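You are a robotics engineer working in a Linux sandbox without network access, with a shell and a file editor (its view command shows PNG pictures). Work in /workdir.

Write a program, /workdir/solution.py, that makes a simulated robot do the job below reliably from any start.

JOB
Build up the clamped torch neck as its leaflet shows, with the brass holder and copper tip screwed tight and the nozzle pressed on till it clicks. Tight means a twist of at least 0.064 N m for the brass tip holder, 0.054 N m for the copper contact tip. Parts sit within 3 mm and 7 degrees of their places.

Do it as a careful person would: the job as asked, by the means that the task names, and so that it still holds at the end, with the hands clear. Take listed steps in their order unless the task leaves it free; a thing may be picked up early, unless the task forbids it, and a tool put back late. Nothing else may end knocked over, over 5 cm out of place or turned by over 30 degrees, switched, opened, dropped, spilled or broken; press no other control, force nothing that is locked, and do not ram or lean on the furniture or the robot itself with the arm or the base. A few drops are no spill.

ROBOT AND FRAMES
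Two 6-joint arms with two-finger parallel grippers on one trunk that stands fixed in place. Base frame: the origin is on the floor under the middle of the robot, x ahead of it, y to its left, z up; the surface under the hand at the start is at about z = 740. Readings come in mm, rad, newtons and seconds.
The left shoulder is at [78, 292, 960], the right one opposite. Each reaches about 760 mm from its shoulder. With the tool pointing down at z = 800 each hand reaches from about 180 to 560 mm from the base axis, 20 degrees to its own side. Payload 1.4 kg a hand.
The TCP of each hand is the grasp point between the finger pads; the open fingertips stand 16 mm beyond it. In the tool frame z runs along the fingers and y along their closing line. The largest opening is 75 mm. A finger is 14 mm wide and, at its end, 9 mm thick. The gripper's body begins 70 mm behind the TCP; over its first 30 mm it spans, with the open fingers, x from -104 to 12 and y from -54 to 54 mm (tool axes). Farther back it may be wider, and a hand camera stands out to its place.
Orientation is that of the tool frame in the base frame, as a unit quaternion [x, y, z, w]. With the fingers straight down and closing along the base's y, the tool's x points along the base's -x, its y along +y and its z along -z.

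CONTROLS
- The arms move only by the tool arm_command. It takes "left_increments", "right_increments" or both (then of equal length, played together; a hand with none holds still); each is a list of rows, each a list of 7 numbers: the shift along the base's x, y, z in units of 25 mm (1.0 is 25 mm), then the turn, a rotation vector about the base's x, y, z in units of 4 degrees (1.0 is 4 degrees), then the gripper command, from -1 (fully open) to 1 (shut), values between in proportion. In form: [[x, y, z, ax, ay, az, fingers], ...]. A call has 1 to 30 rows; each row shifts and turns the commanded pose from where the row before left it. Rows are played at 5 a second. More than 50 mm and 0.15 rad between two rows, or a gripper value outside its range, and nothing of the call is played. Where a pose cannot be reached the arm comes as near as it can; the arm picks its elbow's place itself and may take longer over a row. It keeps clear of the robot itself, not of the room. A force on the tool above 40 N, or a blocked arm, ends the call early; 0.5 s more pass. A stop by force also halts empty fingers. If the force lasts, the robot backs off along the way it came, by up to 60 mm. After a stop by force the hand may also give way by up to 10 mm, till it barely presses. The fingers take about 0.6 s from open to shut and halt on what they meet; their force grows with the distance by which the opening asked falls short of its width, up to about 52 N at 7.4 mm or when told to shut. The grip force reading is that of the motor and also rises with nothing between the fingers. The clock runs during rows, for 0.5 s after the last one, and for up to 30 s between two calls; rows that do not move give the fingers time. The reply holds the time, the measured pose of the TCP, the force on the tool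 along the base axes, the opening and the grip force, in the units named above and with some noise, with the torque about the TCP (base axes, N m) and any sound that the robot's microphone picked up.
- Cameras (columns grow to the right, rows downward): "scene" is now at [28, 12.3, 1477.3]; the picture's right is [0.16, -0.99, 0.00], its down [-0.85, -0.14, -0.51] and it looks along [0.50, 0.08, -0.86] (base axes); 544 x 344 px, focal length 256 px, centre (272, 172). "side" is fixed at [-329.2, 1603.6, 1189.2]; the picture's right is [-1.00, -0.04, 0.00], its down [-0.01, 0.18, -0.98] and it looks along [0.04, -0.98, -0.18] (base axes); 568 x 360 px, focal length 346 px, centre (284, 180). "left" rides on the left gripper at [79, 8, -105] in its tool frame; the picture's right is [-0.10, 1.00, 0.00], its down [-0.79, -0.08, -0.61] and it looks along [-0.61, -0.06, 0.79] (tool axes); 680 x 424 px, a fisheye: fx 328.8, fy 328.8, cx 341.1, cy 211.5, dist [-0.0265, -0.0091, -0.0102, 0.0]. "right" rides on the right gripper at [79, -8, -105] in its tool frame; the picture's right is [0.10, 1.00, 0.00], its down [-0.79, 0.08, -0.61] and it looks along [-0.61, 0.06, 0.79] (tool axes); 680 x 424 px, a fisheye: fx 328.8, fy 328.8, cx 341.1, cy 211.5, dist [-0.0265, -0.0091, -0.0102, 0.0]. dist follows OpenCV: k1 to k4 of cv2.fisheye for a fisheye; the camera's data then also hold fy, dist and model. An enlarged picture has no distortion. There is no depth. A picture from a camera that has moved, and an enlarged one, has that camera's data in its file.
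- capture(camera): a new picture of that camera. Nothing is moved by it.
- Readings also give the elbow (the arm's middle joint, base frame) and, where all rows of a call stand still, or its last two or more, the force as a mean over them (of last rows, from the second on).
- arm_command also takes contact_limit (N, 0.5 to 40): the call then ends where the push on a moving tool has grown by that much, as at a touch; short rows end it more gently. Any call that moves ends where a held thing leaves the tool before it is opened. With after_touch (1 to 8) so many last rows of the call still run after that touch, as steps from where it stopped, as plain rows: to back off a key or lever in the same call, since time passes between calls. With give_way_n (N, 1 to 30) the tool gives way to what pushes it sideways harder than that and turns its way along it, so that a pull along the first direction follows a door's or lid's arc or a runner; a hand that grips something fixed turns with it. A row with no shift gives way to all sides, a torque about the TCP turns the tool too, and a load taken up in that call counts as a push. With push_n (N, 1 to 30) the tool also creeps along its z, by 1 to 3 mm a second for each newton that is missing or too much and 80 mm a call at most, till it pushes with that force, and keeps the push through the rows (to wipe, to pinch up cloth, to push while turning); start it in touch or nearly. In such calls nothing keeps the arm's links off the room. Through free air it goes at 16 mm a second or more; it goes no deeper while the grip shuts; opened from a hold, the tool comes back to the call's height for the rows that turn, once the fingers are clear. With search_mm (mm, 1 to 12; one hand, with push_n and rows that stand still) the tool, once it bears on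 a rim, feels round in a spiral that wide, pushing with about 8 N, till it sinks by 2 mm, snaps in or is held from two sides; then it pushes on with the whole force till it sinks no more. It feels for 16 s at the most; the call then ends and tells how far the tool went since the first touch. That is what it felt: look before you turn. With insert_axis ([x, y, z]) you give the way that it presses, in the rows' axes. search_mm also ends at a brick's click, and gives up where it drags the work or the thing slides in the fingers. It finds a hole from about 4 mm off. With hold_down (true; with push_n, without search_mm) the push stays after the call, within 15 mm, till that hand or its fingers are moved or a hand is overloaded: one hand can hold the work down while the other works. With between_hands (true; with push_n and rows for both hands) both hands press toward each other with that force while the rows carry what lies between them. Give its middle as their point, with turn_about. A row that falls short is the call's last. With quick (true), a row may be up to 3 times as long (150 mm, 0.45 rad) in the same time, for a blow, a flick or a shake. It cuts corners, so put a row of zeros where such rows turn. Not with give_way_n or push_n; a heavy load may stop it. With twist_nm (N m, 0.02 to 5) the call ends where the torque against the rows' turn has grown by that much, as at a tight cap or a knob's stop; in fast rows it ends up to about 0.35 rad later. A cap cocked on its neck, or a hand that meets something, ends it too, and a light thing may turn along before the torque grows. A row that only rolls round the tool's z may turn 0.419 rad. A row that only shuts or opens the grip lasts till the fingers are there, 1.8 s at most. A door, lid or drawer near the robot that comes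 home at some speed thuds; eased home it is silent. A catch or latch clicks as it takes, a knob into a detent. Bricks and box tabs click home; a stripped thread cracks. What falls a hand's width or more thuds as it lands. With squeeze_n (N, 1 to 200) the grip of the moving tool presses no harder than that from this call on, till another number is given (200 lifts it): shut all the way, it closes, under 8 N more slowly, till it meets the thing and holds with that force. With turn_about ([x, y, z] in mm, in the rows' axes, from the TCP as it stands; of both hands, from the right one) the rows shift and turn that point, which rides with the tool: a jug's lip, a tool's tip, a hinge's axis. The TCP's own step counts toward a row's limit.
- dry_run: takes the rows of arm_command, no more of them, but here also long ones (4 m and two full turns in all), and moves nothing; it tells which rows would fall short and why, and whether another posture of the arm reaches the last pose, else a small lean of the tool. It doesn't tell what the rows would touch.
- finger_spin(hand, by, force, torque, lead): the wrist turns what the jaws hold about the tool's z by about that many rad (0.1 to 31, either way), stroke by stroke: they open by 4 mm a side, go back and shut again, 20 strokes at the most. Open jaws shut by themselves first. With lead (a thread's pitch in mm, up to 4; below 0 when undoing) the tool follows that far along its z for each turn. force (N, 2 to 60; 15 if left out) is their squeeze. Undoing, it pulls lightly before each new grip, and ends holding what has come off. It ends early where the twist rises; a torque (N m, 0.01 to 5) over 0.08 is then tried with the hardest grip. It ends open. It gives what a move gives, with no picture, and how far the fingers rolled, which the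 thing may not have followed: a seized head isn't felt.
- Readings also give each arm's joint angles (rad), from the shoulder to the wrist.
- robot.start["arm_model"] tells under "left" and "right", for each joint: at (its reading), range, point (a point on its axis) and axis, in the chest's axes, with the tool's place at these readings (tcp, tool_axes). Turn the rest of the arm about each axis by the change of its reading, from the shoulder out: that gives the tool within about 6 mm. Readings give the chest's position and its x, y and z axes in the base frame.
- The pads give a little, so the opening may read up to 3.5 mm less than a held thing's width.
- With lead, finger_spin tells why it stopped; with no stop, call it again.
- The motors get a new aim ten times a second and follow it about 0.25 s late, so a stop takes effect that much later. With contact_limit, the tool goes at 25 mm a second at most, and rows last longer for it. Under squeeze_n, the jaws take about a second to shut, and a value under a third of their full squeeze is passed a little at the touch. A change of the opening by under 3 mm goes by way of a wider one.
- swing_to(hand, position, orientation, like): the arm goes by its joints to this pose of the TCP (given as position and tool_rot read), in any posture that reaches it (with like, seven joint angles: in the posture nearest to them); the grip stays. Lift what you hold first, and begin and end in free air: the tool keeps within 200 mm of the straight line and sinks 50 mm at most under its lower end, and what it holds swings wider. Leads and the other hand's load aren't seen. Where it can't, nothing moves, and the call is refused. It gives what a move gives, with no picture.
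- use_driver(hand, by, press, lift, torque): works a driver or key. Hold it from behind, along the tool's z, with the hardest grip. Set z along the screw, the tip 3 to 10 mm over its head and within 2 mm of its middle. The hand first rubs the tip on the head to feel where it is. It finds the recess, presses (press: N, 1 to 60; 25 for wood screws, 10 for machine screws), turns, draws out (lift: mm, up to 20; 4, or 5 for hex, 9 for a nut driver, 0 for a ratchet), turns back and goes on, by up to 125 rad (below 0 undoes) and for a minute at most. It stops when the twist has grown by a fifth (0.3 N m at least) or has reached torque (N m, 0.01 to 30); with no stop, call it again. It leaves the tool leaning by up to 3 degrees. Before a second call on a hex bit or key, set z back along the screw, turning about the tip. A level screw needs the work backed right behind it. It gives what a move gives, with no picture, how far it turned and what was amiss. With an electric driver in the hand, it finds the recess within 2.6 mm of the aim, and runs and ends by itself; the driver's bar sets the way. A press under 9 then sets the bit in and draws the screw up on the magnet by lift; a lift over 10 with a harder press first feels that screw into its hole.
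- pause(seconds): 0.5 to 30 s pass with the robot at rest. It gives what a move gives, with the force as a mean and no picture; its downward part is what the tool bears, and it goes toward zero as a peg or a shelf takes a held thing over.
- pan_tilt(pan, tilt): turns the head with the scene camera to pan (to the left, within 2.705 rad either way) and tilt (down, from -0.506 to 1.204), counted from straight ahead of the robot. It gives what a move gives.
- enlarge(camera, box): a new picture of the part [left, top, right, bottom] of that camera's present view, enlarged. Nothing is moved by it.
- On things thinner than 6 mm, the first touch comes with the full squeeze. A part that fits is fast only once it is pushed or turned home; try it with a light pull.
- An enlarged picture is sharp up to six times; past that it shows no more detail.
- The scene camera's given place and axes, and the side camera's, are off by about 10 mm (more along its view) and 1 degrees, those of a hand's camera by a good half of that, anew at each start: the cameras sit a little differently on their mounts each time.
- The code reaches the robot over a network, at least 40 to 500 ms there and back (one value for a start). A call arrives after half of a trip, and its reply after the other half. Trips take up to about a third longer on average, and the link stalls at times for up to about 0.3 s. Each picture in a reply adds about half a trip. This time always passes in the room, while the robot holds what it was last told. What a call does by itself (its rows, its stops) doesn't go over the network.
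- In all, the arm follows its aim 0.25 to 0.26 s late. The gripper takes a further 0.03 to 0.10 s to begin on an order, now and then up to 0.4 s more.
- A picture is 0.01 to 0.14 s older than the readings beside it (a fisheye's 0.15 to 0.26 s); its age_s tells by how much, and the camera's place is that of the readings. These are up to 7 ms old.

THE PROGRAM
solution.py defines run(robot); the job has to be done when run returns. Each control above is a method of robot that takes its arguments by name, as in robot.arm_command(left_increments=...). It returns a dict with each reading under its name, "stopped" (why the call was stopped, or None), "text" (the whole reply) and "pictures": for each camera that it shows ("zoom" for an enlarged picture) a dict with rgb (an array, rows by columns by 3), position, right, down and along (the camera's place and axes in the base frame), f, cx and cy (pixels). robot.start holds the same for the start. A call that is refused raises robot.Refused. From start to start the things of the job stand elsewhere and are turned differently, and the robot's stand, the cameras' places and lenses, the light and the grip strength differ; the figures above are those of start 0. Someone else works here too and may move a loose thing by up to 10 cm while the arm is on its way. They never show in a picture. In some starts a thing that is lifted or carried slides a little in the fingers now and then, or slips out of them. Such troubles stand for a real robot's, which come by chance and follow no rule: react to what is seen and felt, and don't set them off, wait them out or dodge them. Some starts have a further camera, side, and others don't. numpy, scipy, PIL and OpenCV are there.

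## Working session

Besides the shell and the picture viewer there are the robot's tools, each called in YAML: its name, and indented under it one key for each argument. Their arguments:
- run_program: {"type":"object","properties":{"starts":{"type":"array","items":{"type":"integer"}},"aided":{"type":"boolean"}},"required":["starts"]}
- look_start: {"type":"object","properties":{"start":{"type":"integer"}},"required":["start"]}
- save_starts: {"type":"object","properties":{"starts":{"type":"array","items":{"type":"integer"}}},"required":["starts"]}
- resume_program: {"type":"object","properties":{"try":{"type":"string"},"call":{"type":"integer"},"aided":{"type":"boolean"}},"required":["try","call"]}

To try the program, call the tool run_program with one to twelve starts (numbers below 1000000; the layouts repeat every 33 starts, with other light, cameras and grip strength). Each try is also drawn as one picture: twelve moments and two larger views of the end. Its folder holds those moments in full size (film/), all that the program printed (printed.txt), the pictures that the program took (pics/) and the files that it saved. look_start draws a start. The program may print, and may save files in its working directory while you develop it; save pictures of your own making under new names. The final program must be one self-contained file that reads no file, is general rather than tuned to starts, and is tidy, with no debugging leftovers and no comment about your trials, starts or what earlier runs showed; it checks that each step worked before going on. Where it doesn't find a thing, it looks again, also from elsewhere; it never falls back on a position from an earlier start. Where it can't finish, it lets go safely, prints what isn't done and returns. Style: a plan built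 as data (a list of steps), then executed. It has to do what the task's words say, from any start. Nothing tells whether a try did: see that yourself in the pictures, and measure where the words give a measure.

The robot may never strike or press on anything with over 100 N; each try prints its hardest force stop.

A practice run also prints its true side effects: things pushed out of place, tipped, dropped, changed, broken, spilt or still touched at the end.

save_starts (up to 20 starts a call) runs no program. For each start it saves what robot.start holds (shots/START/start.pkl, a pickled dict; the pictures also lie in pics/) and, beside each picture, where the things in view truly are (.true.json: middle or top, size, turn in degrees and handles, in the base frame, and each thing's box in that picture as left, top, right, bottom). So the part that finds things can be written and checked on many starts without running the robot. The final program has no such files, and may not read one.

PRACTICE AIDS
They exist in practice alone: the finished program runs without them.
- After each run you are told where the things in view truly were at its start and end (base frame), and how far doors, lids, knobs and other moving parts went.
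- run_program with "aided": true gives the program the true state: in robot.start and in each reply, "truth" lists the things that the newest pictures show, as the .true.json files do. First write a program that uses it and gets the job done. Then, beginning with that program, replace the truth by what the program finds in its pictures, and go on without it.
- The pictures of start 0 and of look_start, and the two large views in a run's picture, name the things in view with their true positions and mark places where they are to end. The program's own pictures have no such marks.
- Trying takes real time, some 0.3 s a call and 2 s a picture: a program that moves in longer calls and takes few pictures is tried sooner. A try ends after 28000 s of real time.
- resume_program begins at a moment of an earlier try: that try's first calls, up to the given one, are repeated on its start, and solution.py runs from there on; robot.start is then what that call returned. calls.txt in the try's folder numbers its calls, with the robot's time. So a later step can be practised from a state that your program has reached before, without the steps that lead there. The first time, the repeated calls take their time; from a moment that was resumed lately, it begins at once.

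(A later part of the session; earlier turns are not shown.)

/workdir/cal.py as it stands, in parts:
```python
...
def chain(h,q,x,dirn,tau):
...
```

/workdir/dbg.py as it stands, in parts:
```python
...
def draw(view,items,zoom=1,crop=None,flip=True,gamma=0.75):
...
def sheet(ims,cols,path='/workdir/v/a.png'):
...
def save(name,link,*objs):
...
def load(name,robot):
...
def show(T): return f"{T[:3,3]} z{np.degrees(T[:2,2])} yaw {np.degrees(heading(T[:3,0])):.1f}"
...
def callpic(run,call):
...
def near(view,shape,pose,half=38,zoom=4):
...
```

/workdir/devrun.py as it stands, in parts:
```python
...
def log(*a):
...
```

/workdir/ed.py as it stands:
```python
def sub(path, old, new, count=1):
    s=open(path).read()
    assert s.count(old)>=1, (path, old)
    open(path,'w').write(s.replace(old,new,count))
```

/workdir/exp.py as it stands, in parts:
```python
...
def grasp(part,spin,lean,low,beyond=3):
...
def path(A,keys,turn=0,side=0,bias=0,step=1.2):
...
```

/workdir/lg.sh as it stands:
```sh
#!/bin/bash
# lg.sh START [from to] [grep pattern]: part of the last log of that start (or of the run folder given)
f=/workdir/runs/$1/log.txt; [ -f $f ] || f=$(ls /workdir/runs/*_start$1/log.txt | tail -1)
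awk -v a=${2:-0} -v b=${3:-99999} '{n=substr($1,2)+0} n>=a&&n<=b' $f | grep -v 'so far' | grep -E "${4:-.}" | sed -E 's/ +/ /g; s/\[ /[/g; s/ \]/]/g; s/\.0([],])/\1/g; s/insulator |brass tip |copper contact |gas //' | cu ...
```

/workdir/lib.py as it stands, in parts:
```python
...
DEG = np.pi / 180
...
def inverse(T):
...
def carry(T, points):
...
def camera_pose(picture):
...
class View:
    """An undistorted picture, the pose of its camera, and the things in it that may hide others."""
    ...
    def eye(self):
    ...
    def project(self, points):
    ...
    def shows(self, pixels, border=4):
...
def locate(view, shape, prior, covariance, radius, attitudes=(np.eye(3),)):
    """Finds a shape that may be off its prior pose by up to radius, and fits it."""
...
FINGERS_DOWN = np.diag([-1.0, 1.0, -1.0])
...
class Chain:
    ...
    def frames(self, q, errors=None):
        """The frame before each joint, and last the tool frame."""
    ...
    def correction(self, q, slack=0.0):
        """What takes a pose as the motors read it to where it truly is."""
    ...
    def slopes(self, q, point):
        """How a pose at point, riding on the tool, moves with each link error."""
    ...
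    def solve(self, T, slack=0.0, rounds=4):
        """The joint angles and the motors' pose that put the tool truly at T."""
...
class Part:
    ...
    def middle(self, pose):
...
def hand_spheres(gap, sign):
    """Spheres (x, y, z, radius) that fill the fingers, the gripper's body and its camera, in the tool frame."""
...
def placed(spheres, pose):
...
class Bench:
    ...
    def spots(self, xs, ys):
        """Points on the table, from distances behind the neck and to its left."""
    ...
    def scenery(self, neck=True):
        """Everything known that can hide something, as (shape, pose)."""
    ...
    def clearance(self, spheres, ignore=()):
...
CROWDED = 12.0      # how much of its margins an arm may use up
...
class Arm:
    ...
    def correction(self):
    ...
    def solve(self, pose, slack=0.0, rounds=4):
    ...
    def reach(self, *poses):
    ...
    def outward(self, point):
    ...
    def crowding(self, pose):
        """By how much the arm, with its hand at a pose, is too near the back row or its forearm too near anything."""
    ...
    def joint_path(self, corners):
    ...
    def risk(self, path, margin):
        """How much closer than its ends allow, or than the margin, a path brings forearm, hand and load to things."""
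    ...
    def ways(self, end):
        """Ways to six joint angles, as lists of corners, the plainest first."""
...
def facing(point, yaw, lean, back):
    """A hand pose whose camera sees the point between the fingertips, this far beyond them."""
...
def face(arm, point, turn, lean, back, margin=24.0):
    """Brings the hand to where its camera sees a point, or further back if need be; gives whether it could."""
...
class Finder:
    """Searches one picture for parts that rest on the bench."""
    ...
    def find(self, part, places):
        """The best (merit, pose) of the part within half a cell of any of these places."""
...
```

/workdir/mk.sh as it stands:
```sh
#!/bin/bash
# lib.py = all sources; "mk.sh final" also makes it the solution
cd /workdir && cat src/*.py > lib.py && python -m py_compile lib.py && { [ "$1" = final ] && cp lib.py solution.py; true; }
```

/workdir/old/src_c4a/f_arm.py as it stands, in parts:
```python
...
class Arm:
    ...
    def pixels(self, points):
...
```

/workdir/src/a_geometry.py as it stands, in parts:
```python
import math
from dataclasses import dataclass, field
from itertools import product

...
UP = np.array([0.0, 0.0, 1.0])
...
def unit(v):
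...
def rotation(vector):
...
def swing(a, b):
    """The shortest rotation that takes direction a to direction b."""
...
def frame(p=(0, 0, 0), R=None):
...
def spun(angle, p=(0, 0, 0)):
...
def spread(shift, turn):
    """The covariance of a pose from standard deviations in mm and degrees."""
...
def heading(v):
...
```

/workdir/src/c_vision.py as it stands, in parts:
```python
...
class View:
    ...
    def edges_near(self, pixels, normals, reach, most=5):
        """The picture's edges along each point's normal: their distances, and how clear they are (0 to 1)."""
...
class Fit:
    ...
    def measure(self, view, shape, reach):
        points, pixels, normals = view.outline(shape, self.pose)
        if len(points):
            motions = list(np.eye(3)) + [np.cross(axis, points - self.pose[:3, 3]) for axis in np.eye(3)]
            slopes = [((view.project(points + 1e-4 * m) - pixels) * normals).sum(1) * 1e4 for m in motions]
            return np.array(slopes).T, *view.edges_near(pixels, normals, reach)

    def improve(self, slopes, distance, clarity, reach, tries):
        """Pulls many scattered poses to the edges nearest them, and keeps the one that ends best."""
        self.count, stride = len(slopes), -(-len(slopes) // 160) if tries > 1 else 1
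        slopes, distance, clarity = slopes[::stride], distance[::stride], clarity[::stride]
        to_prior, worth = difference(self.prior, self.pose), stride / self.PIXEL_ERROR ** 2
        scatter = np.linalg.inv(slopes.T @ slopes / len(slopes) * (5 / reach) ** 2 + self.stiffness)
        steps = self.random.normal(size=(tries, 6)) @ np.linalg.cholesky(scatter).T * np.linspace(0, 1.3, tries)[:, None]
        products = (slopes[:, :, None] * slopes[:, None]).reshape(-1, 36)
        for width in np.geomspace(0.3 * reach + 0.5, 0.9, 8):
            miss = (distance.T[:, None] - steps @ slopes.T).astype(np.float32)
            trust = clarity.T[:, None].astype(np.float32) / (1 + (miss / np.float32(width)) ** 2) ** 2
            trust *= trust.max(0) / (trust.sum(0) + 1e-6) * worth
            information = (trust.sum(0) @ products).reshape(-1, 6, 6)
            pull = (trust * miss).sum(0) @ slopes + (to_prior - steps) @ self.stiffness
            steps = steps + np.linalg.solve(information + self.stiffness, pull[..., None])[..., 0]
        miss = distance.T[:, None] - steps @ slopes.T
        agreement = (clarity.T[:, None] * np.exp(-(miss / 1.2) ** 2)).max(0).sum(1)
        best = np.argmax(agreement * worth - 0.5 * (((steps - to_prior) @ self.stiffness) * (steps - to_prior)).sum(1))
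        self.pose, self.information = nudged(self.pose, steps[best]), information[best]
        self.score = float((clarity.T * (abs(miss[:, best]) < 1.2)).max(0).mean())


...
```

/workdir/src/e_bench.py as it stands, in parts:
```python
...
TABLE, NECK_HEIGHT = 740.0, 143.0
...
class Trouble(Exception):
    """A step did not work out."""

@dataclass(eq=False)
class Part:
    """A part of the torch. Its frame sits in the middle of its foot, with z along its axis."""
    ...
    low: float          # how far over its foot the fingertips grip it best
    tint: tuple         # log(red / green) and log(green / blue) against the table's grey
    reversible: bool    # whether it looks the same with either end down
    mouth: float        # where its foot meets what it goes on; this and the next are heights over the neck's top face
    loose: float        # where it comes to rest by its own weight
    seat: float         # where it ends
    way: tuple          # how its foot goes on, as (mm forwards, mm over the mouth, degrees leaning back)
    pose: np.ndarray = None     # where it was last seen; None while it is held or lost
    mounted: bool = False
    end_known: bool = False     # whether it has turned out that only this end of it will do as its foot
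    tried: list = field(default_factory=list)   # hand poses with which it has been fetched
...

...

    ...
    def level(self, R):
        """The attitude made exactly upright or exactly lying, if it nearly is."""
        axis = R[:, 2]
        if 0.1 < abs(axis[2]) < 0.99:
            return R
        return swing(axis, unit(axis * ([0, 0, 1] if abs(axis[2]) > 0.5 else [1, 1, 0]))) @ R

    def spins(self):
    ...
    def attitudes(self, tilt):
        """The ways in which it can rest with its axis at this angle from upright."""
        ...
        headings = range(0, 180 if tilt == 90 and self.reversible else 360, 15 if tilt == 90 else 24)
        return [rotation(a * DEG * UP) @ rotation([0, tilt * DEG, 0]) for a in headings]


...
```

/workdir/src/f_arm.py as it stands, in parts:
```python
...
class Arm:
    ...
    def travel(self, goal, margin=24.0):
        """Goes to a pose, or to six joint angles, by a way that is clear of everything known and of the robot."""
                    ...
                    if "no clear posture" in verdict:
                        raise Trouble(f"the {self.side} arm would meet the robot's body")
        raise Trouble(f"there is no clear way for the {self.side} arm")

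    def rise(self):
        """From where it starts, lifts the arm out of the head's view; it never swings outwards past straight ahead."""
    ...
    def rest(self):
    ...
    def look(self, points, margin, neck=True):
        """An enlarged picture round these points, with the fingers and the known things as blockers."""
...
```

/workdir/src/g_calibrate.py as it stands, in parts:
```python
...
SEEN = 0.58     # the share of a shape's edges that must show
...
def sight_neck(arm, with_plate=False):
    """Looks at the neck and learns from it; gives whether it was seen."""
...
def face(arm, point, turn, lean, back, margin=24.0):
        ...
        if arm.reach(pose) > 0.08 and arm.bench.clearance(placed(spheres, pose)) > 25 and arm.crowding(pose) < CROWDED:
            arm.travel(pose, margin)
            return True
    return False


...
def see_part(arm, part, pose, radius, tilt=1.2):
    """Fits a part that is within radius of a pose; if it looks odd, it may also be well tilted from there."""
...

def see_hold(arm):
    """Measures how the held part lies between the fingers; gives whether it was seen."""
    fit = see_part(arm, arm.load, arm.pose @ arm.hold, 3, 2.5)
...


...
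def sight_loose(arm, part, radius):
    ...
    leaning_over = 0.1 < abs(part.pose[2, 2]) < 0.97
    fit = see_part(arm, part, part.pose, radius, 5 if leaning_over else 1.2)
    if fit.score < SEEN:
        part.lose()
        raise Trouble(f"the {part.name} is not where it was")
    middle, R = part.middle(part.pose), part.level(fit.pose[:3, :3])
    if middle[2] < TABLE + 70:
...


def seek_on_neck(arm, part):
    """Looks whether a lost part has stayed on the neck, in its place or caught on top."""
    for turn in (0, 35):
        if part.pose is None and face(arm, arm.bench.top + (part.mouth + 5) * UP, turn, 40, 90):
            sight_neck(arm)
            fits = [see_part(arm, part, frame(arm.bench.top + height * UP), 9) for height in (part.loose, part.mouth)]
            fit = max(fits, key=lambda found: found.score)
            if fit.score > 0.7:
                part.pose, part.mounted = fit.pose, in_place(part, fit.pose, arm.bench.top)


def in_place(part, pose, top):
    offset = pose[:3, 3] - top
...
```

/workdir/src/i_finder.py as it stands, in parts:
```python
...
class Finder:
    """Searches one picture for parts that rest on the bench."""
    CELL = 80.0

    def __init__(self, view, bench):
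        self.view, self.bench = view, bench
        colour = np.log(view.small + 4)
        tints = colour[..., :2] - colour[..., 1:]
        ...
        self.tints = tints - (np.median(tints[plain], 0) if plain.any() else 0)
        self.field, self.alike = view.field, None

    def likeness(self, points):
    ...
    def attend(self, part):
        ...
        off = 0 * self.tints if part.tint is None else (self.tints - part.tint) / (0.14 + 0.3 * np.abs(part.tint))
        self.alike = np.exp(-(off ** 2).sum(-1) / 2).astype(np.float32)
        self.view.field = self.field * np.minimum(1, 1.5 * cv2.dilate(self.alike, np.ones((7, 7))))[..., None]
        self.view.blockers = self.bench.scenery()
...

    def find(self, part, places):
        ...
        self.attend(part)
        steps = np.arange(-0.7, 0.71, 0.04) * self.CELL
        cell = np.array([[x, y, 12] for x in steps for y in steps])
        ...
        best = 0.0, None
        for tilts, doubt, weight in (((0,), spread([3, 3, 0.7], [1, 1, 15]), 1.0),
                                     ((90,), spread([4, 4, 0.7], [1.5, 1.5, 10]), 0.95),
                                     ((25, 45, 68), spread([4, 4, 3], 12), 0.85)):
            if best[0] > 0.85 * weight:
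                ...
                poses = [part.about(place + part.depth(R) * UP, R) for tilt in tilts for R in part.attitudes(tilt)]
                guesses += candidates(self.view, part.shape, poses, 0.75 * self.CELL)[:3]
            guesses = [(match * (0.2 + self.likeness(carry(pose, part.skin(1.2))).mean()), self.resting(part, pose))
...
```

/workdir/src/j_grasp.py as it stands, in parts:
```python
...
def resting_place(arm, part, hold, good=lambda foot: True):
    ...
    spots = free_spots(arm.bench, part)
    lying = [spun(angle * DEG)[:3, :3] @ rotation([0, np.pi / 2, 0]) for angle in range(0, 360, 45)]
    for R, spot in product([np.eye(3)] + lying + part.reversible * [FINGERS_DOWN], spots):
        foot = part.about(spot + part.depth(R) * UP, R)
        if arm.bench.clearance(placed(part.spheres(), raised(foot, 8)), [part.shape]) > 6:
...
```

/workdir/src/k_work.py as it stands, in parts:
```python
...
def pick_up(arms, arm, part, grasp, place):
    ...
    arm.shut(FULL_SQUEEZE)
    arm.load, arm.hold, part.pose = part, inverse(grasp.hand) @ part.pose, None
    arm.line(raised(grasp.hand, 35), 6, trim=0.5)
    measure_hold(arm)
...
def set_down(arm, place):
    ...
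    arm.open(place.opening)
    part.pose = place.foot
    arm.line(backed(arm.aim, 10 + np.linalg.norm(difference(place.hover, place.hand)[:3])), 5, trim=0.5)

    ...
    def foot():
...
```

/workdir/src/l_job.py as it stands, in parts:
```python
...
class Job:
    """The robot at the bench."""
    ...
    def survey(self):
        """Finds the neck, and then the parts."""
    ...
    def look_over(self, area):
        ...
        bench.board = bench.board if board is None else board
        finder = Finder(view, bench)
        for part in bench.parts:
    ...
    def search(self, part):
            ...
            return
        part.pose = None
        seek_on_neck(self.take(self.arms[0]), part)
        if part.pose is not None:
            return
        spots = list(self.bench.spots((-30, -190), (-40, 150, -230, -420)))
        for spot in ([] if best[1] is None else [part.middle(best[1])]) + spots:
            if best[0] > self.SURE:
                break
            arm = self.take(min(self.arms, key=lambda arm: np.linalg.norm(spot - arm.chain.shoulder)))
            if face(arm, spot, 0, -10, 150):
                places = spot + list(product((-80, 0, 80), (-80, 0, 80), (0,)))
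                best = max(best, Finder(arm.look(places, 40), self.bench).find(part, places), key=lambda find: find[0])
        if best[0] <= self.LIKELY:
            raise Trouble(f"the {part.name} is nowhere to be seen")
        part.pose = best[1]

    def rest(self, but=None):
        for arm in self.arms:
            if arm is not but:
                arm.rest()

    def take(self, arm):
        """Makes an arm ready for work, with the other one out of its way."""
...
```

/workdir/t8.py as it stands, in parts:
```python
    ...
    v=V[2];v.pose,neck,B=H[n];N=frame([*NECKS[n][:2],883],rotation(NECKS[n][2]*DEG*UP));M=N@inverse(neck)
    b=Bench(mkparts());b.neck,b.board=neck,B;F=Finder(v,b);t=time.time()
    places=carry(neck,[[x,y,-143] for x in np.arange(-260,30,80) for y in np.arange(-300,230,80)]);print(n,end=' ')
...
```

View /workdir/v/a.png

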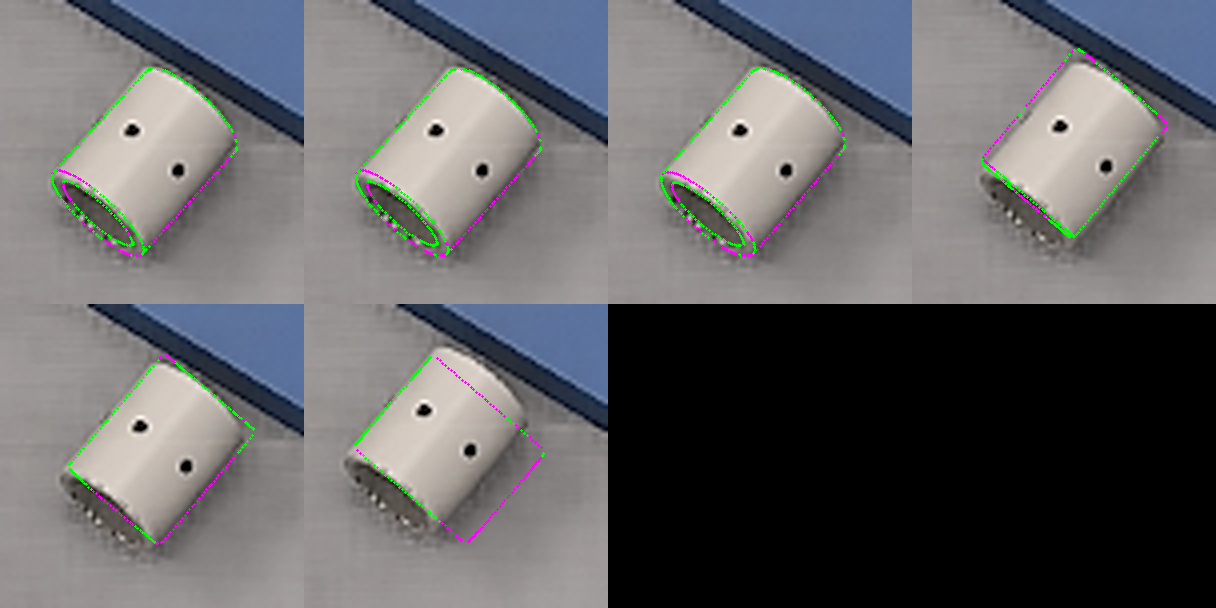

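```bash
cd /workdir
cat > t18.py <<'E'
from dbg import *
link,job,n=load('runs/044_start45/step99.pkl',None);b=job.bench;part=b.parts[2];arm=job.arms[0]
part.pose=None;part.letdowns=[]
p=callpic('044_start45',215);print(p['rgb'].shape,p['f'])
q=np.array([0.35,0.29,2.,1.07,1.57,0.01]);cam=arm.chain.correction(q)@arm.chain.frames(q)[6]@arm.mount
cam=arm.chain.correction(q)@camera_pose(p)@inverse(camera_pose(p))@arm.chain.frames(q)[6]@arm.mount
v=View(p,cam,b.scenery());spot=np.array([463.2,10.9,746.]);places=spot+list(product((-80,0,80),(-80,0,80),(0,)))
m,pose=Finder(v,b).find(part,places);print(m,show(pose),part.middle(pose))
places[:,2]=740
m,pose=Finder(v,b).find(part,places);print(m,show(pose),part.middle(pose))
sheet([draw(v,[(part.shape,pose)],1,None,False),near(v,part.shape,pose,60,4)],2)
for spot in b.spots((-30,-190),(-40,150,-230,-420)):
    a=min(job.arms,key=lambda arm: np.linalg.norm(spot-arm.chain.shoulder));a.opening=40
    for more in (0,25,50,90,140,200):
        pose=facing(spot,a.outward(spot),-10*DEG,150+more)
        if a.reach(pose)>0.08 and b.clearance(placed(hand_spheres(40,a.chain.sign),pose))>25 and a.crowding(pose)<CROWDED:
            end=a.solve(pose)[0];W=a.ways(end);print(carry(inverse(b.neck),spot)[:2],a.side,more,end,len(W),min([a.risk(a.joint_path(w),13) for w in W[:6]]+[99]));break
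    else: print(carry(inverse(b.neck),spot)[:2],'none')
E
python t18.py
```

```text
(680, 680, 3) 553.6Traceback (most recent call last):
  File "/workdir/t18.py", line 8, in <module>
    m,pose=Finder(v,b).find(part,places);print(m,show(pose),part.middle(pose))
                                                 ~~~~^^^^^^
  File "/workdir/dbg.py", line 48, in show
    def show(T): return f"{T[:3,3]} z{np.degrees(T[:2,2])} yaw {np.degrees(heading(T[:3,0])):.1f}"
                           ~^^^^^^
TypeError: 'NoneType' object is not subscriptable
```

```bash
cd /workdir; python - <<'E'
from dbg import *
ims=[callpic('044_start45',c)['rgb'] for c in (214,215,258)]
sheet([cv2.resize(i,None,fx=.6,fy=.6) for i in ims],3)
E
grep -E '^(21[0-7]) ' runs/044_start45/calls.txt; ./lg.sh 044_start45 208 216
```

```text
210 338.9 s arm_command
211 339.2 s dry_run
212 345.9 s arm_command
213 347.2 s arm_command
214 348.4 s pause
215 348.6 s enlarge
216 353.2 s arm_command
217 355.3 s arm_command
[208 327s] see holder loose [3.36 -4.35 11.85 -3.9 3.36 -5.68] 0.50 306 | rel [3.36 -4.35 19.7] gap 39.8 ([481, 24, 746], -44, 90, [737, 755])
[210 339s] travel r [0. 0.02 0.88 1.51 1.57 -0.01] shift [-0.07 -0.18 0.17]
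[213 347s] travel r [0.35 0.28 2.01 1.06 1.57 0.01] shift [-0.07 -0.18 0.17]
[215 348s] merit holder 0.43
[215 348s] Trouble: there is no clear way for the right arm.
```

View /workdir/v/a.png

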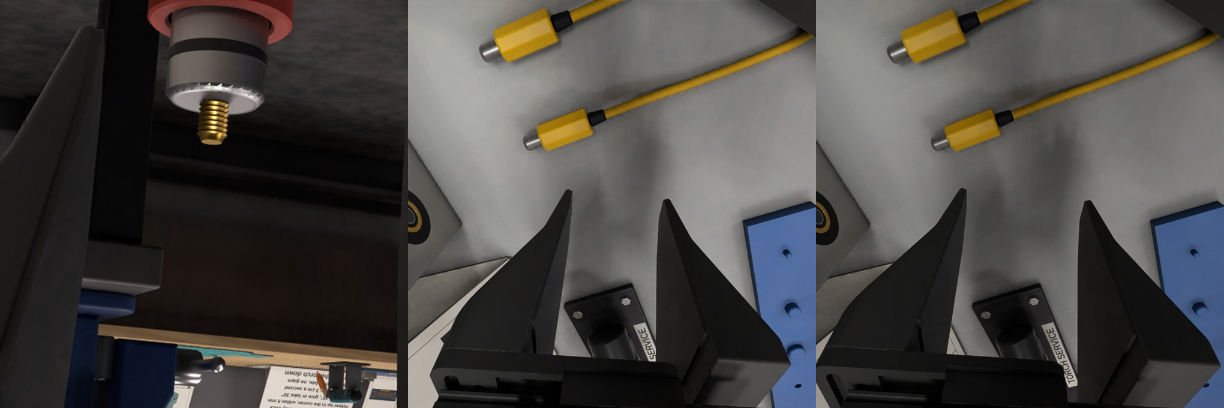

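```bash
cd /workdir; python - <<'E'
from ed import sub
# lying parts: a level spin
sub('src/e_bench.py','''        """The attitude made exactly upright or exactly lying, if it nearly is."""
        axis = R[:, 2]
        if 0.1 < abs(axis[2]) < 0.99:
            return R
        return swing(axis, unit(axis * ([0, 0, 1] if abs(axis[2]) > 0.5 else [1, 1, 0]))) @ R
''','''        """The attitude made exactly upright, or exactly lying with x downwards, if it nearly is."""
        axis = R[:, 2]
        if abs(axis[2]) < 0.1:
            return lying(heading(axis))
        return swing(axis, np.sign(axis[2]) * UP) @ R if abs(axis[2]) > 0.99 else R
''')
sub('src/e_bench.py','''        return [rotation(a * DEG * UP) @ rotation([0, tilt * DEG, 0]) for a in headings]
''','''        return [lying(a * DEG, tilt * DEG) for a in headings]
''')
sub('src/e_bench.py','''@dataclass(eq=False)
class Part:''','''class NoWay(Trouble):
    """An arm cannot get there; it has not moved."""


def lying(towards, tilt=np.pi / 2):
    """The attitude of a part that is tipped over towards a heading."""
    return rotation(towards * UP) @ rotation([0, tilt, 0])


@dataclass(eq=False)
class Part:''')
sub('src/j_grasp.py','''    lying = [spun(angle * DEG)[:3, :3] @ rotation([0, np.pi / 2, 0]) for angle in range(0, 360, 45)]
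    for R, spot in product([np.eye(3)] + lying + part.reversible * [FINGERS_DOWN], spots):
''','''    attitudes = [np.eye(3)] + [lying(angle * DEG) for angle in range(0, 360, 45)] + part.reversible * [FINGERS_DOWN]
    for R, spot in product(attitudes, spots):
''')
sub('src/k_work.py','''    part.pose = place.foot
''','''    part.pose = frame(place.foot[:3, 3], part.level(place.foot[:3, :3]))
''')
sub('src/f_arm.py','''raise Trouble(f"the {self.side} arm would meet''','''raise NoWay(f"the {self.side} arm would meet''')
sub('src/f_arm.py','''raise Trouble(f"there is no clear way''','''raise NoWay(f"there is no clear way''')
sub('src/g_calibrate.py','''            arm.travel(pose, margin)
            return True
    return False
''','''            with suppress(NoWay):
                arm.travel(pose, margin)
                return True
    return False
''')
sub('src/a_geometry.py','import math\n','import math\nfrom contextlib import suppress\n')
sub('src/g_calibrate.py','''    fit = see_part(arm, part, part.pose, radius, 5 if leaning_over else 1.2)
    if fit.score < SEEN:
''','''    fit = see_part(arm, part, part.pose, radius, 5 if leaning_over else 1.2)
    if fit.score < 0.7 and not part.end_known:
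        fit = max(fit, see_tumbled(arm, part, radius), key=lambda found: found.score - 0.12 * (found is not fit))
    if fit.score < SEEN + 0.1 * (angle_between_axes(fit.pose, part.pose) > 30 * DEG):
''')
sub('src/g_calibrate.py','''def see_hold(arm):
''','''def see_tumbled(arm, part, radius):
    """Fits a part that may rest in any attitude."""
    middle, reach = part.middle(part.pose), radius + part.length / 2
    view = arm.look(middle[None], reach + part.radius + 3)
    fits = [locate(view, part.shape, frame(middle), spread(radius, doubt), reach, part.attitudes(tilt))
            for tilt, doubt in ((0, [1.2, 1.2, 10]), (90, [3, 3, 10]), (40, 12))]
    return max(fits, key=lambda found: found.score)


def see_hold(arm):
''')
sub('src/g_calibrate.py','''    if fit.score < SEEN + 0.1 * (angle_between_axes(fit.pose, part.pose) > 30 * DEG):
''','''    if fit.score < SEEN + 0.1 * (abs(fit.pose[:3, 2] @ part.pose[:3, 2]) < 0.85):
''')
sub('src/l_job.py','''        part.pose = None
        seek_on_neck(self.take(self.arms[0]), part)
        if part.pose is not None:
            return
        spots = list(self.bench.spots((-30, -190), (-40, 150, -230, -420)))
        for spot in ([] if best[1] is None else [part.middle(best[1])]) + spots:
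            if best[0] > self.SURE:
                break
            arm = self.take(min(self.arms, key=lambda arm: np.linalg.norm(spot - arm.chain.shoulder)))
            if face(arm, spot, 0, -10, 150):
                places = spot + list(product((-80, 0, 80), (-80, 0, 80), (0,)))
                best = max(best, Finder(arm.look(places, 40), self.bench).find(part, places), key=lambda find: find[0])
        if best[0] <= self.LIKELY:
            raise Trouble(f"the {part.name} is nowhere to be seen")
        part.pose = best[1]
''','''        part.pose = None
        if part.lifted and seek_on_neck(self.take(self.arms[0]), part):
            return
        spots = list(self.bench.spots((-20, -180), (-40, 140, -220, -400)))
        for spot in ([] if best[1] is None else [np.r_[part.middle(best[1])[:2], TABLE]]) + spots:
            if best[0] <= self.SURE:
                best = max(best, self.look_down(part, spot), key=lambda find: find[0])
        if best[0] <= self.LIKELY:
            raise Trouble(f"the {part.name} is nowhere to be seen")
        part.pose = best[1]

    def look_down(self, part, spot):
        """The best (merit, pose) of a part round a spot on the table, as the nearer hand's camera sees it."""
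        arm = self.take(min(self.arms, key=lambda arm: np.linalg.norm(spot - arm.chain.shoulder)))
        arm.shift, beyond = np.zeros(3), carry(spun(arm.outward(spot), spot), [80, 0, 0])
        if not any(face(arm, beyond, 0, lean, 190) for lean in (-10, 10, 30)):
            return 0.0, None
        places = spot + list(product((-80, 0, 80), (-80, 0, 80), (0,)))
        return Finder(arm.look(places, 30), self.bench, 5.0).find(part, places)
''')
sub('src/g_calibrate.py','''    for turn in (0, 35):
        if part.pose is None and face(arm, arm.bench.top + (part.mouth + 5) * UP, turn, 40, 90):
            sight_neck(arm)
            fits = [see_part(arm, part, frame(arm.bench.top + height * UP), 9) for height in (part.loose, part.mouth)]
            fit = max(fits, key=lambda found: found.score)
            if fit.score > 0.7:
                part.pose, part.mounted = fit.pose, in_place(part, fit.pose, arm.bench.top)
''','''    for turn in (0, 35):
        if face(arm, arm.bench.top + (part.mouth + 5) * UP, turn, 40, 90):
            sight_neck(arm)
            fits = [see_part(arm, part, frame(arm.bench.top + height * UP), 9) for height in (part.loose, part.mouth)]
            fit = max(fits, key=lambda found: found.score)
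            if fit.score > 0.7:
                part.pose, part.mounted = fit.pose, in_place(part, fit.pose, arm.bench.top)
                return True
    return False
''')
sub('src/e_bench.py','''    mounted: bool = False
''','''    lifted: bool = False
    mounted: bool = False
''')
sub('src/k_work.py','''    arm.load, arm.hold, part.pose = part, inverse(grasp.hand) @ part.pose, None
''','''    arm.load, arm.hold, part.pose, part.lifted = part, inverse(grasp.hand) @ part.pose, None, True
''')
sub('src/i_finder.py','''    def __init__(self, view, bench):
        self.view, self.bench = view, bench
''','''    def __init__(self, view, bench, height_doubt=0.7):
        self.view, self.bench, self.height_doubt = view, bench, height_doubt
''')
sub('src/i_finder.py','''((0,), spread([3, 3, 0.7], [1, 1, 15]), 1.0),
                                     ((90,), spread([4, 4, 0.7], [1.5, 1.5, 10]), 0.95),
                                     ((25, 45, 68), spread([4, 4, 3], 12), 0.85)):''','''((0,), spread([3, 3, self.height_doubt], [1, 1, 15]), 1.0),
                                     ((90,), spread([4, 4, self.height_doubt], [1.5, 1.5, 10]), 0.97),
                                     ((25, 45, 68), spread([4, 4, self.height_doubt + 2], 12), 0.83)):''')
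E
./mk.sh; cat > solution.py <<'E'
import sys; sys.path.insert(0,'/workdir')
import devrun
from devrun import *
def run(robot):
    job=lib.Job(robot);job.rise();job.survey();b=job.bench;out=[]
    T={p.name:p.pose for p in b.parts}
    F=lib.Finder.find
    for spot in b.spots((-20,-180),(-40,140,-220,-400)):
        S['view']=None;lib.Finder.find=lambda *a:(0,None)
        job.look_down(b.parts[0],spot);v=S['view']
        if v is not None and np.linalg.norm(v.project(spot)-340)<330: out.append((spot,{'rgb':v.rgb,'f':v.f,'cx':v.centre[0]+.5,'cy':v.centre[1]+.5},v.pose))
        log('spot',carry(inverse(b.neck),spot),v is not None)
    job.rest();job.head.wide=None
    save('scan.pkl',job.link,b,out)
E
```

```text
(no output)
```

run_program:
  starts: [41,45,39]
  aided: true

```text
start 41: the program ran to its end; ended at 250 s after 127 calls; force stops 0; side effects: none; picture: runs/045_start41/film.png
truly, at the start (base frame, mm): insulator ring middle [401.0, 63.0, 753.0], turned 15.0 degrees; gas diffuser middle [371.0, 44.0, 750.0], turned -130.0 degrees; brass tip holder middle [563.0, 71.0, 753.0], turned -97.0 degrees; copper contact tip middle [291.0, -100.0, 757.0], turned 93.0 degrees; conical nozzle middle [373.0, 113.0, 778.0], turned 114.0 degrees; yellow control lead middle [168.0, -196.0, 745.0]; yellow plug middle [271.0, -257.0, 749.0], turned -135.0 degrees; blue peg board middle [453.0, 71.0, 753.0], turned -128.0 degrees; yellow plug middle [229.0, -299.0, 749.0], turned -135.0 degrees; black plug middle [176.0, -352.0, 751.0], turned -135.0 degrees; black power lead middle [73.0, -292.0, 746.0]; black plug middle [133.0, -395.0, 751.0], turned -135.0 degrees; leaflet middle [647.0, -212.0, 873.0], turned -116.0 degrees
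truly, at the end (base frame, mm): insulator ring middle [401.0, 63.0, 753.0], turned 15.0 degrees; gas diffuser middle [371.0, 44.0, 750.0], turned -130.0 degrees; brass tip holder middle [563.0, 71.0, 753.0], turned -97.0 degrees; copper contact tip middle [291.0, -100.0, 757.0], turned 93.0 degrees; conical nozzle middle [373.0, 113.0, 778.0], turned 114.0 degrees
SAVED scan.pkl time 250.0

start 45: the program ran to its end; ended at 209 s after 130 calls; force stops 0; side effects: none; picture: runs/045_start45/film.png
truly, at the start (base frame, mm): insulator ring middle [578.0, 41.0, 746.0], turned -51.0 degrees; gas diffuser middle [465.0, -35.0, 752.0], turned -115.0 degrees; brass tip holder middle [336.0, -61.0, 746.0], turned -132.0 degrees; copper contact tip middle [418.0, 0.0, 757.0], turned -154.0 degrees; conical nozzle middle [313.0, 69.0, 778.0], turned -87.0 degrees; yellow plug middle [271.0, -257.0, 749.0], turned -135.0 degrees; blue peg board middle [375.0, 37.0, 753.0], turned -136.0 degrees; yellow control lead middle [168.0, -196.0, 745.0]; yellow plug middle [229.0, -299.0, 749.0], turned -135.0 degrees; black plug middle [176.0, -352.0, 751.0], turned -135.0 degrees; leaflet middle [617.0, -199.0, 873.0], turned -140.0 degrees
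truly, at the end (base frame, mm): insulator ring middle [578.0, 41.0, 746.0], turned -51.0 degrees; gas diffuser middle [465.0, -35.0, 752.0], turned -115.0 degrees; brass tip holder middle [336.0, -61.0, 746.0], turned -132.0 degrees; copper contact tip middle [418.0, 0.0, 757.0], turned -154.0 degrees; conical nozzle middle [313.0, 69.0, 778.0], turned -87.0 degrees
SAVED scan.pkl time 209.2

start 39: the program ran to its end; ended at 279 s after 137 calls; force stops 0; side effects: none; picture: runs/045_start39/film.png
truly, at the start (base frame, mm): insulator ring middle [357.0, -151.0, 754.0], turned -169.0 degrees; gas diffuser middle [309.0, 69.0, 752.0], turned -8.0 degrees; brass tip holder middle [424.0, 60.0, 753.0], turned -175.0 degrees; copper contact tip middle [339.0, -254.0, 757.0], turned 88.0 degrees; conical nozzle middle [284.0, 152.0, 778.0], turned -40.0 degrees; blue peg board middle [368.0, 16.0, 753.0], turned -92.0 degrees; yellow control lead middle [357.0, -320.0, 745.0]; yellow plug middle [473.0, -290.0, 749.0], turned -90.0 degrees; yellow plug middle [473.0, -350.0, 749.0], turned -90.0 degrees; black power lead middle [358.0, -455.0, 746.0]; black plug middle [473.0, -425.0, 751.0], turned -90.0 degrees
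truly, at the end (base frame, mm): insulator ring middle [357.0, -151.0, 754.0], turned -169.0 degrees; gas diffuser middle [309.0, 69.0, 752.0], turned -8.0 degrees; brass tip holder middle [424.0, 60.0, 753.0], turned -175.0 degrees; copper contact tip middle [339.0, -254.0, 757.0], turned 88.0 degrees; conical nozzle middle [284.0, 152.0, 778.0], turned -40.0 degrees
SAVED scan.pkl time 278.4
```

```bash
cd /workdir; cp dev.sol solution.py; cat > t19.py <<'E'
from dbg import *
ims=[]
for s in (41,45,39):
    link,b,out=load(f'runs/045_start{s}/scan.pkl',None)
    for spot,p,pose in out:
        places=spot+list(product((-80,0,80),(-80,0,80),(0,)));v=View(p,pose,b.scenery(),shrink=int(sys.argv[1]));items=[]
        print(s,np.round(carry(inverse(b.neck),spot)[:2]),'f%.0f h%.0f'%(v.f,v.eye[2]-740),end=' ');F=Finder(v,b,5.)
        for part in b.parts:
            m,T=F.find(part,places);there=abs(part.middle(part.pose)-spot)[:2].max()<125 and v.shows(v.project(part.middle(part.pose)))
            if T is not None and (m>.5 or there):
                print('| %s%s %.2f e%.0f'%('*'*int(there),part.name[-4:],m,np.linalg.norm(part.middle(T)-part.middle(part.pose))),end=' ');items.append((part.shape,T))
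            elif there: print('| *%s none'%part.name[-4:],end=' ')
        print();v.blockers=[];ims.append(cv2.resize(np.ascontiguousarray(draw(v,items)),None,fx=.35,fy=.35,interpolation=cv2.INTER_AREA))
sheet(ims,6)
E
sed -i '1a import sys' t19.py; python t19.py 3
```

```text
41 [-20. -40.] f487 h218 | ring 0.79 e1 | *user 0.77 e3 
41 [-20. 140.] f750 h271 | *lder 0.93 e1 
41 [ -20. -220.] f564 h284 | * tip 0.75 e2 | zzle 0.61 e287 | user 0.73 e198 
41 [-180.  -40.] f486 h213 | *ring 0.70 e5 |  tip 0.98 e5 | *zzle 0.84 e4 | *user 0.80 e3 
41 [-180.  140.] f518 h212 | *ring 0.64 e4 |  tip 0.58 e519 | *lder 0.17 e199 | *zzle 0.42 e224 | user 0.56 e276 
41 [-180. -220.] f546 h284 | * tip 0.85 e5 | user 0.75 e8 
45 [-20. -40.] f507 h223 | *ring 0.91 e3 | * tip 0.97 e2 | lder 0.85 e1 | *user 0.64 e23 
45 [-20. 140.] f598 h248 | *ring 0.99 e3 
45 [ -20. -220.] f591 h292 | lder 0.86 e2 | zzle 0.62 e257 | user 0.74 e139 
45 [-180.  -40.] f530 h282 | * tip 0.99 e4 | *lder 0.92 e4 | *zzle 0.51 e230 | *user 0.92 e4 
45 [-180.  140.] f501 h216 |  tip 0.54 e373 | zzle 0.53 e303 
45 [-180. -220.] f566 h293 | *lder 0.68 e5 | user 0.51 e120 
39 [-20. -40.] f486 h220 | *lder 0.91 e2 | user 0.59 e262 
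39 [-20. 140.] f517 h213 | *lder 0.83 e1 
39 [ -20. -220.] f533 h221 | user 0.63 e367 
39 [ -20. -400.] f580 h221 
39 [-180.  -40.] f544 h286 | *lder 0.85 e4 | *user 0.88 e3 
39 [-180.  140.] f550 h282 | *lder 0.79 e3 | *zzle 0.49 e76 | *user 0.77 e2 
39 [-180. -220.] f571 h288 | *ring 0.77 e5 | * tip 0.99 e4 
39 [-180. -400.] f652 h286 | * tip 0.90 e6 | user 0.50 e484 
```

View /workdir/v/a.png

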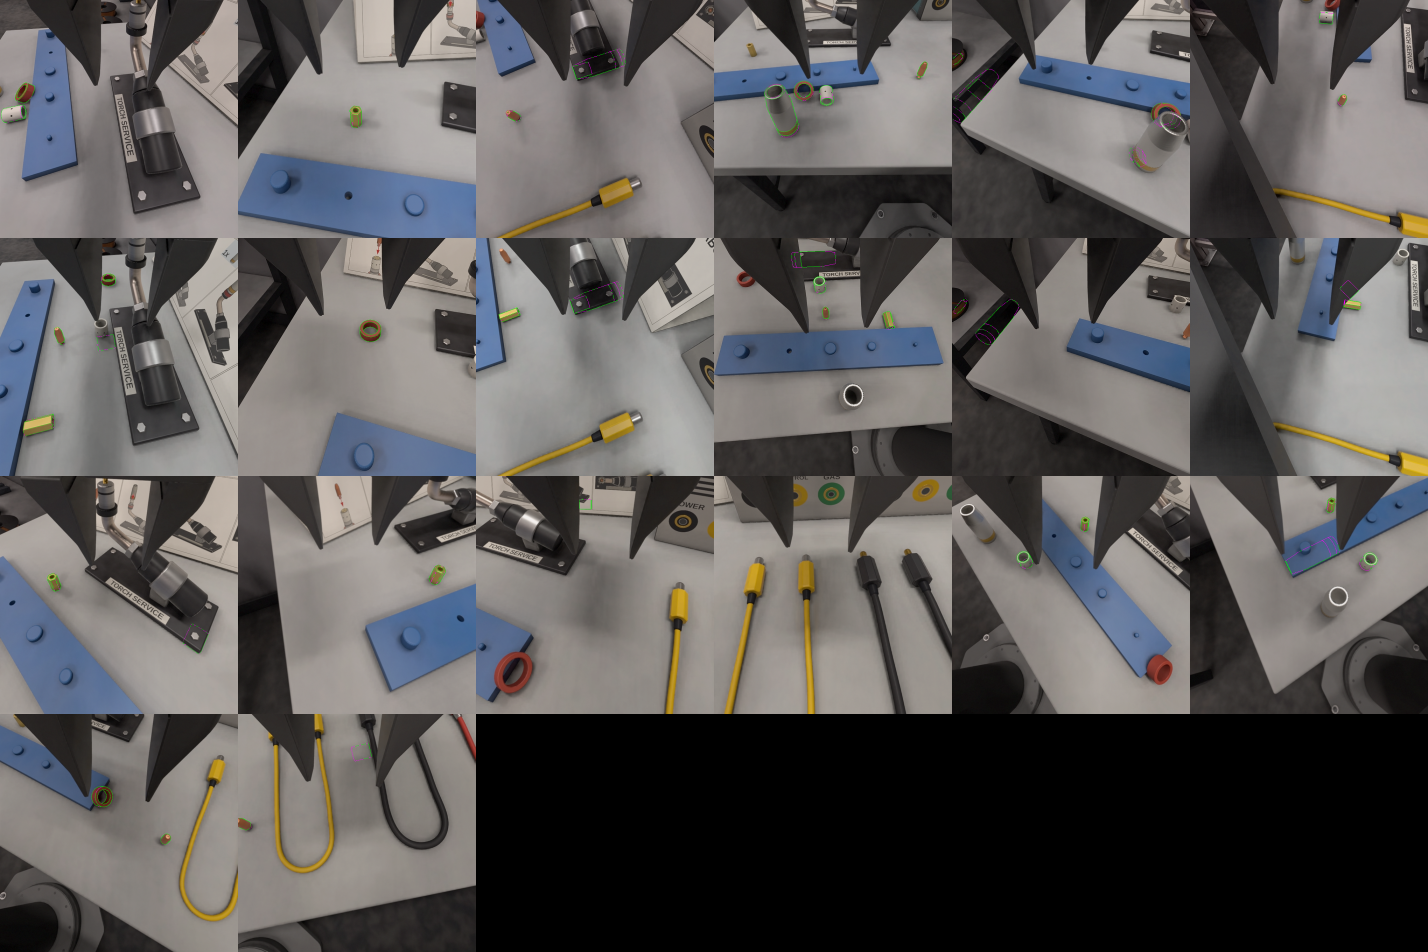

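```bash
cd /workdir; python - <<'E'
from ed import sub
sub('src/c_vision.py','''            return np.array(slopes).T, *view.edges_near(pixels, normals, reach)

    def improve(self, slopes, distance, clarity, reach, tries):
''','''            crowd = np.ones(len(points)) if reach > 2.5 else self.crowd(view, points, pixels)
            return np.array(slopes).T, *view.edges_near(pixels, normals, reach), crowd

    @staticmethod
    def crowd(view, points, pixels):
        """With how many edge points each shares its spot in the picture."""
        spot = 0.6 * view.f / np.linalg.norm(points[0] - view.eye)
        return np.maximum(1 - np.linalg.norm(pixels[:, None] - pixels, axis=-1) / spot, 0).sum(1)

    def improve(self, slopes, distance, clarity, crowd, reach, tries):
''')
sub('src/c_vision.py','''        slopes, distance, clarity = slopes[::stride], distance[::stride], clarity[::stride]
''','''        slopes, distance, clarity, crowd = (column[::stride] for column in (slopes, distance, clarity, crowd))
''')
sub('src/c_vision.py','''        self.score = float((clarity.T * (abs(miss[:, best]) < 1.2)).max(0).mean())
''','''        self.score = float(np.average((clarity.T * (abs(miss[:, best]) < 1.2)).max(0), weights=1 / crowd))
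''')
sub('src/c_vision.py','''            crowd = np.ones(len(points)) if reach > 2.5 else self.crowd(view, points, pixels)
            return np.array(slopes).T, *view.edges_near(pixels, normals, reach), crowd

    @staticmethod
    def crowd(view, points, pixels):
        """With how many edge points each shares its spot in the picture."""
        spot = 0.6 * view.f / np.linalg.norm(points[0] - view.eye)
        return np.maximum(1 - np.linalg.norm(pixels[:, None] - pixels, axis=-1) / spot, 0).sum(1)
''','''            return np.array(slopes).T, *view.edges_near(pixels, normals, reach), self.crowd(view, points, pixels)

    @staticmethod
    def crowd(view, points, pixels):
        """How many edge points share each one's spot in the picture; together they count as one."""
        spots = (pixels @ [1, 1j] * np.linalg.norm(points[0] - view.eye) / view.f / 0.6).astype(np.complex64)
        return np.maximum(1 - abs(spots[:, None] - spots), 0).sum(1)
''')
sub('src/i_finder.py','''    CELL = 80.0

    def __init__(self, view, bench, height_doubt=0.7):
        self.view, self.bench, self.height_doubt = view, bench, height_doubt
''','''
    def __init__(self, view, bench, cell, height_doubt):
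        self.view, self.bench, self.cell, self.height_doubt = view, bench, cell, height_doubt
''')
sub('src/i_finder.py','''        self.field, self.alike = view.field, None
''','''        self.lit = np.clip(6 * (view.small.max(-1) / np.percentile(view.small, 80) - 0.35), 0, 1)
        self.field, self.alike = view.field, None
''')
sub('src/i_finder.py','''        self.alike = np.exp(-(off ** 2).sum(-1) / 2).astype(np.float32)
''','''        self.alike = (self.lit * np.exp(-(off ** 2).sum(-1) / 2)).astype(np.float32)
''')
sub('src/i_finder.py','np.arange(-0.7, 0.71, 0.04) * self.CELL','np.arange(-0.7, 0.71, 0.04) * self.cell')
sub('src/i_finder.py','0.75 * self.CELL','0.75 * self.cell')
sub('src/l_job.py','Finder(view, bench)','Finder(view, bench, 80, 0.7)')
sub('src/l_job.py','''        places = spot + list(product((-80, 0, 80), (-80, 0, 80), (0,)))
        return Finder(arm.look(places, 30), self.bench, 5.0).find(part, places)
''','''        places = spot + list(product(range(-100, 101, 40), range(-100, 101, 40), (0,)))
        return Finder(arm.look(places, 20), self.bench, 40, 5.0).find(part, places)
''')
E
./mk.sh; sed -i 's/F=Finder(v,b,5.)/F=Finder(v,b,40,5.)/; s/places=spot+list(product((-80,0,80),(-80,0,80),(0,)))/places=spot+list(product(range(-100,101,40),range(-100,101,40),(0,)))/' t19.py; sed -i 's/F=Finder(v,b);/F=Finder(v,b,80,.7);/' t8.py; (time python t19.py 3 > o1.txt 2>&1) 2>&1 | grep real & python t8.py 0 1 2 3 5 6 8 9 10 11 12 13 14 15 16 17 18 19 > t8.new; wait; cat o1.txt; cat t8.new
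```

```text
Still running in the background as job /tmp/bash_jobs.1000/8438c713cc88 (pid 3763).
```

```bash
cd /workdir; ls /tmp/bash_jobs.1000/8438c713cc88; cat /tmp/bash_jobs.1000/8438c713cc88/rc; cat /tmp/bash_jobs.1000/8438c713cc88/stdout | tail -80; ps aux | grep python | head
```

```text
pid
stderr
stdout
waiter
agent     3904  0.0  0.0   4320  2636 ?        S    19:28   0:00 grep pythoncat: /tmp/bash_jobs.1000/8438c713cc88/rc: No such file or directory
```

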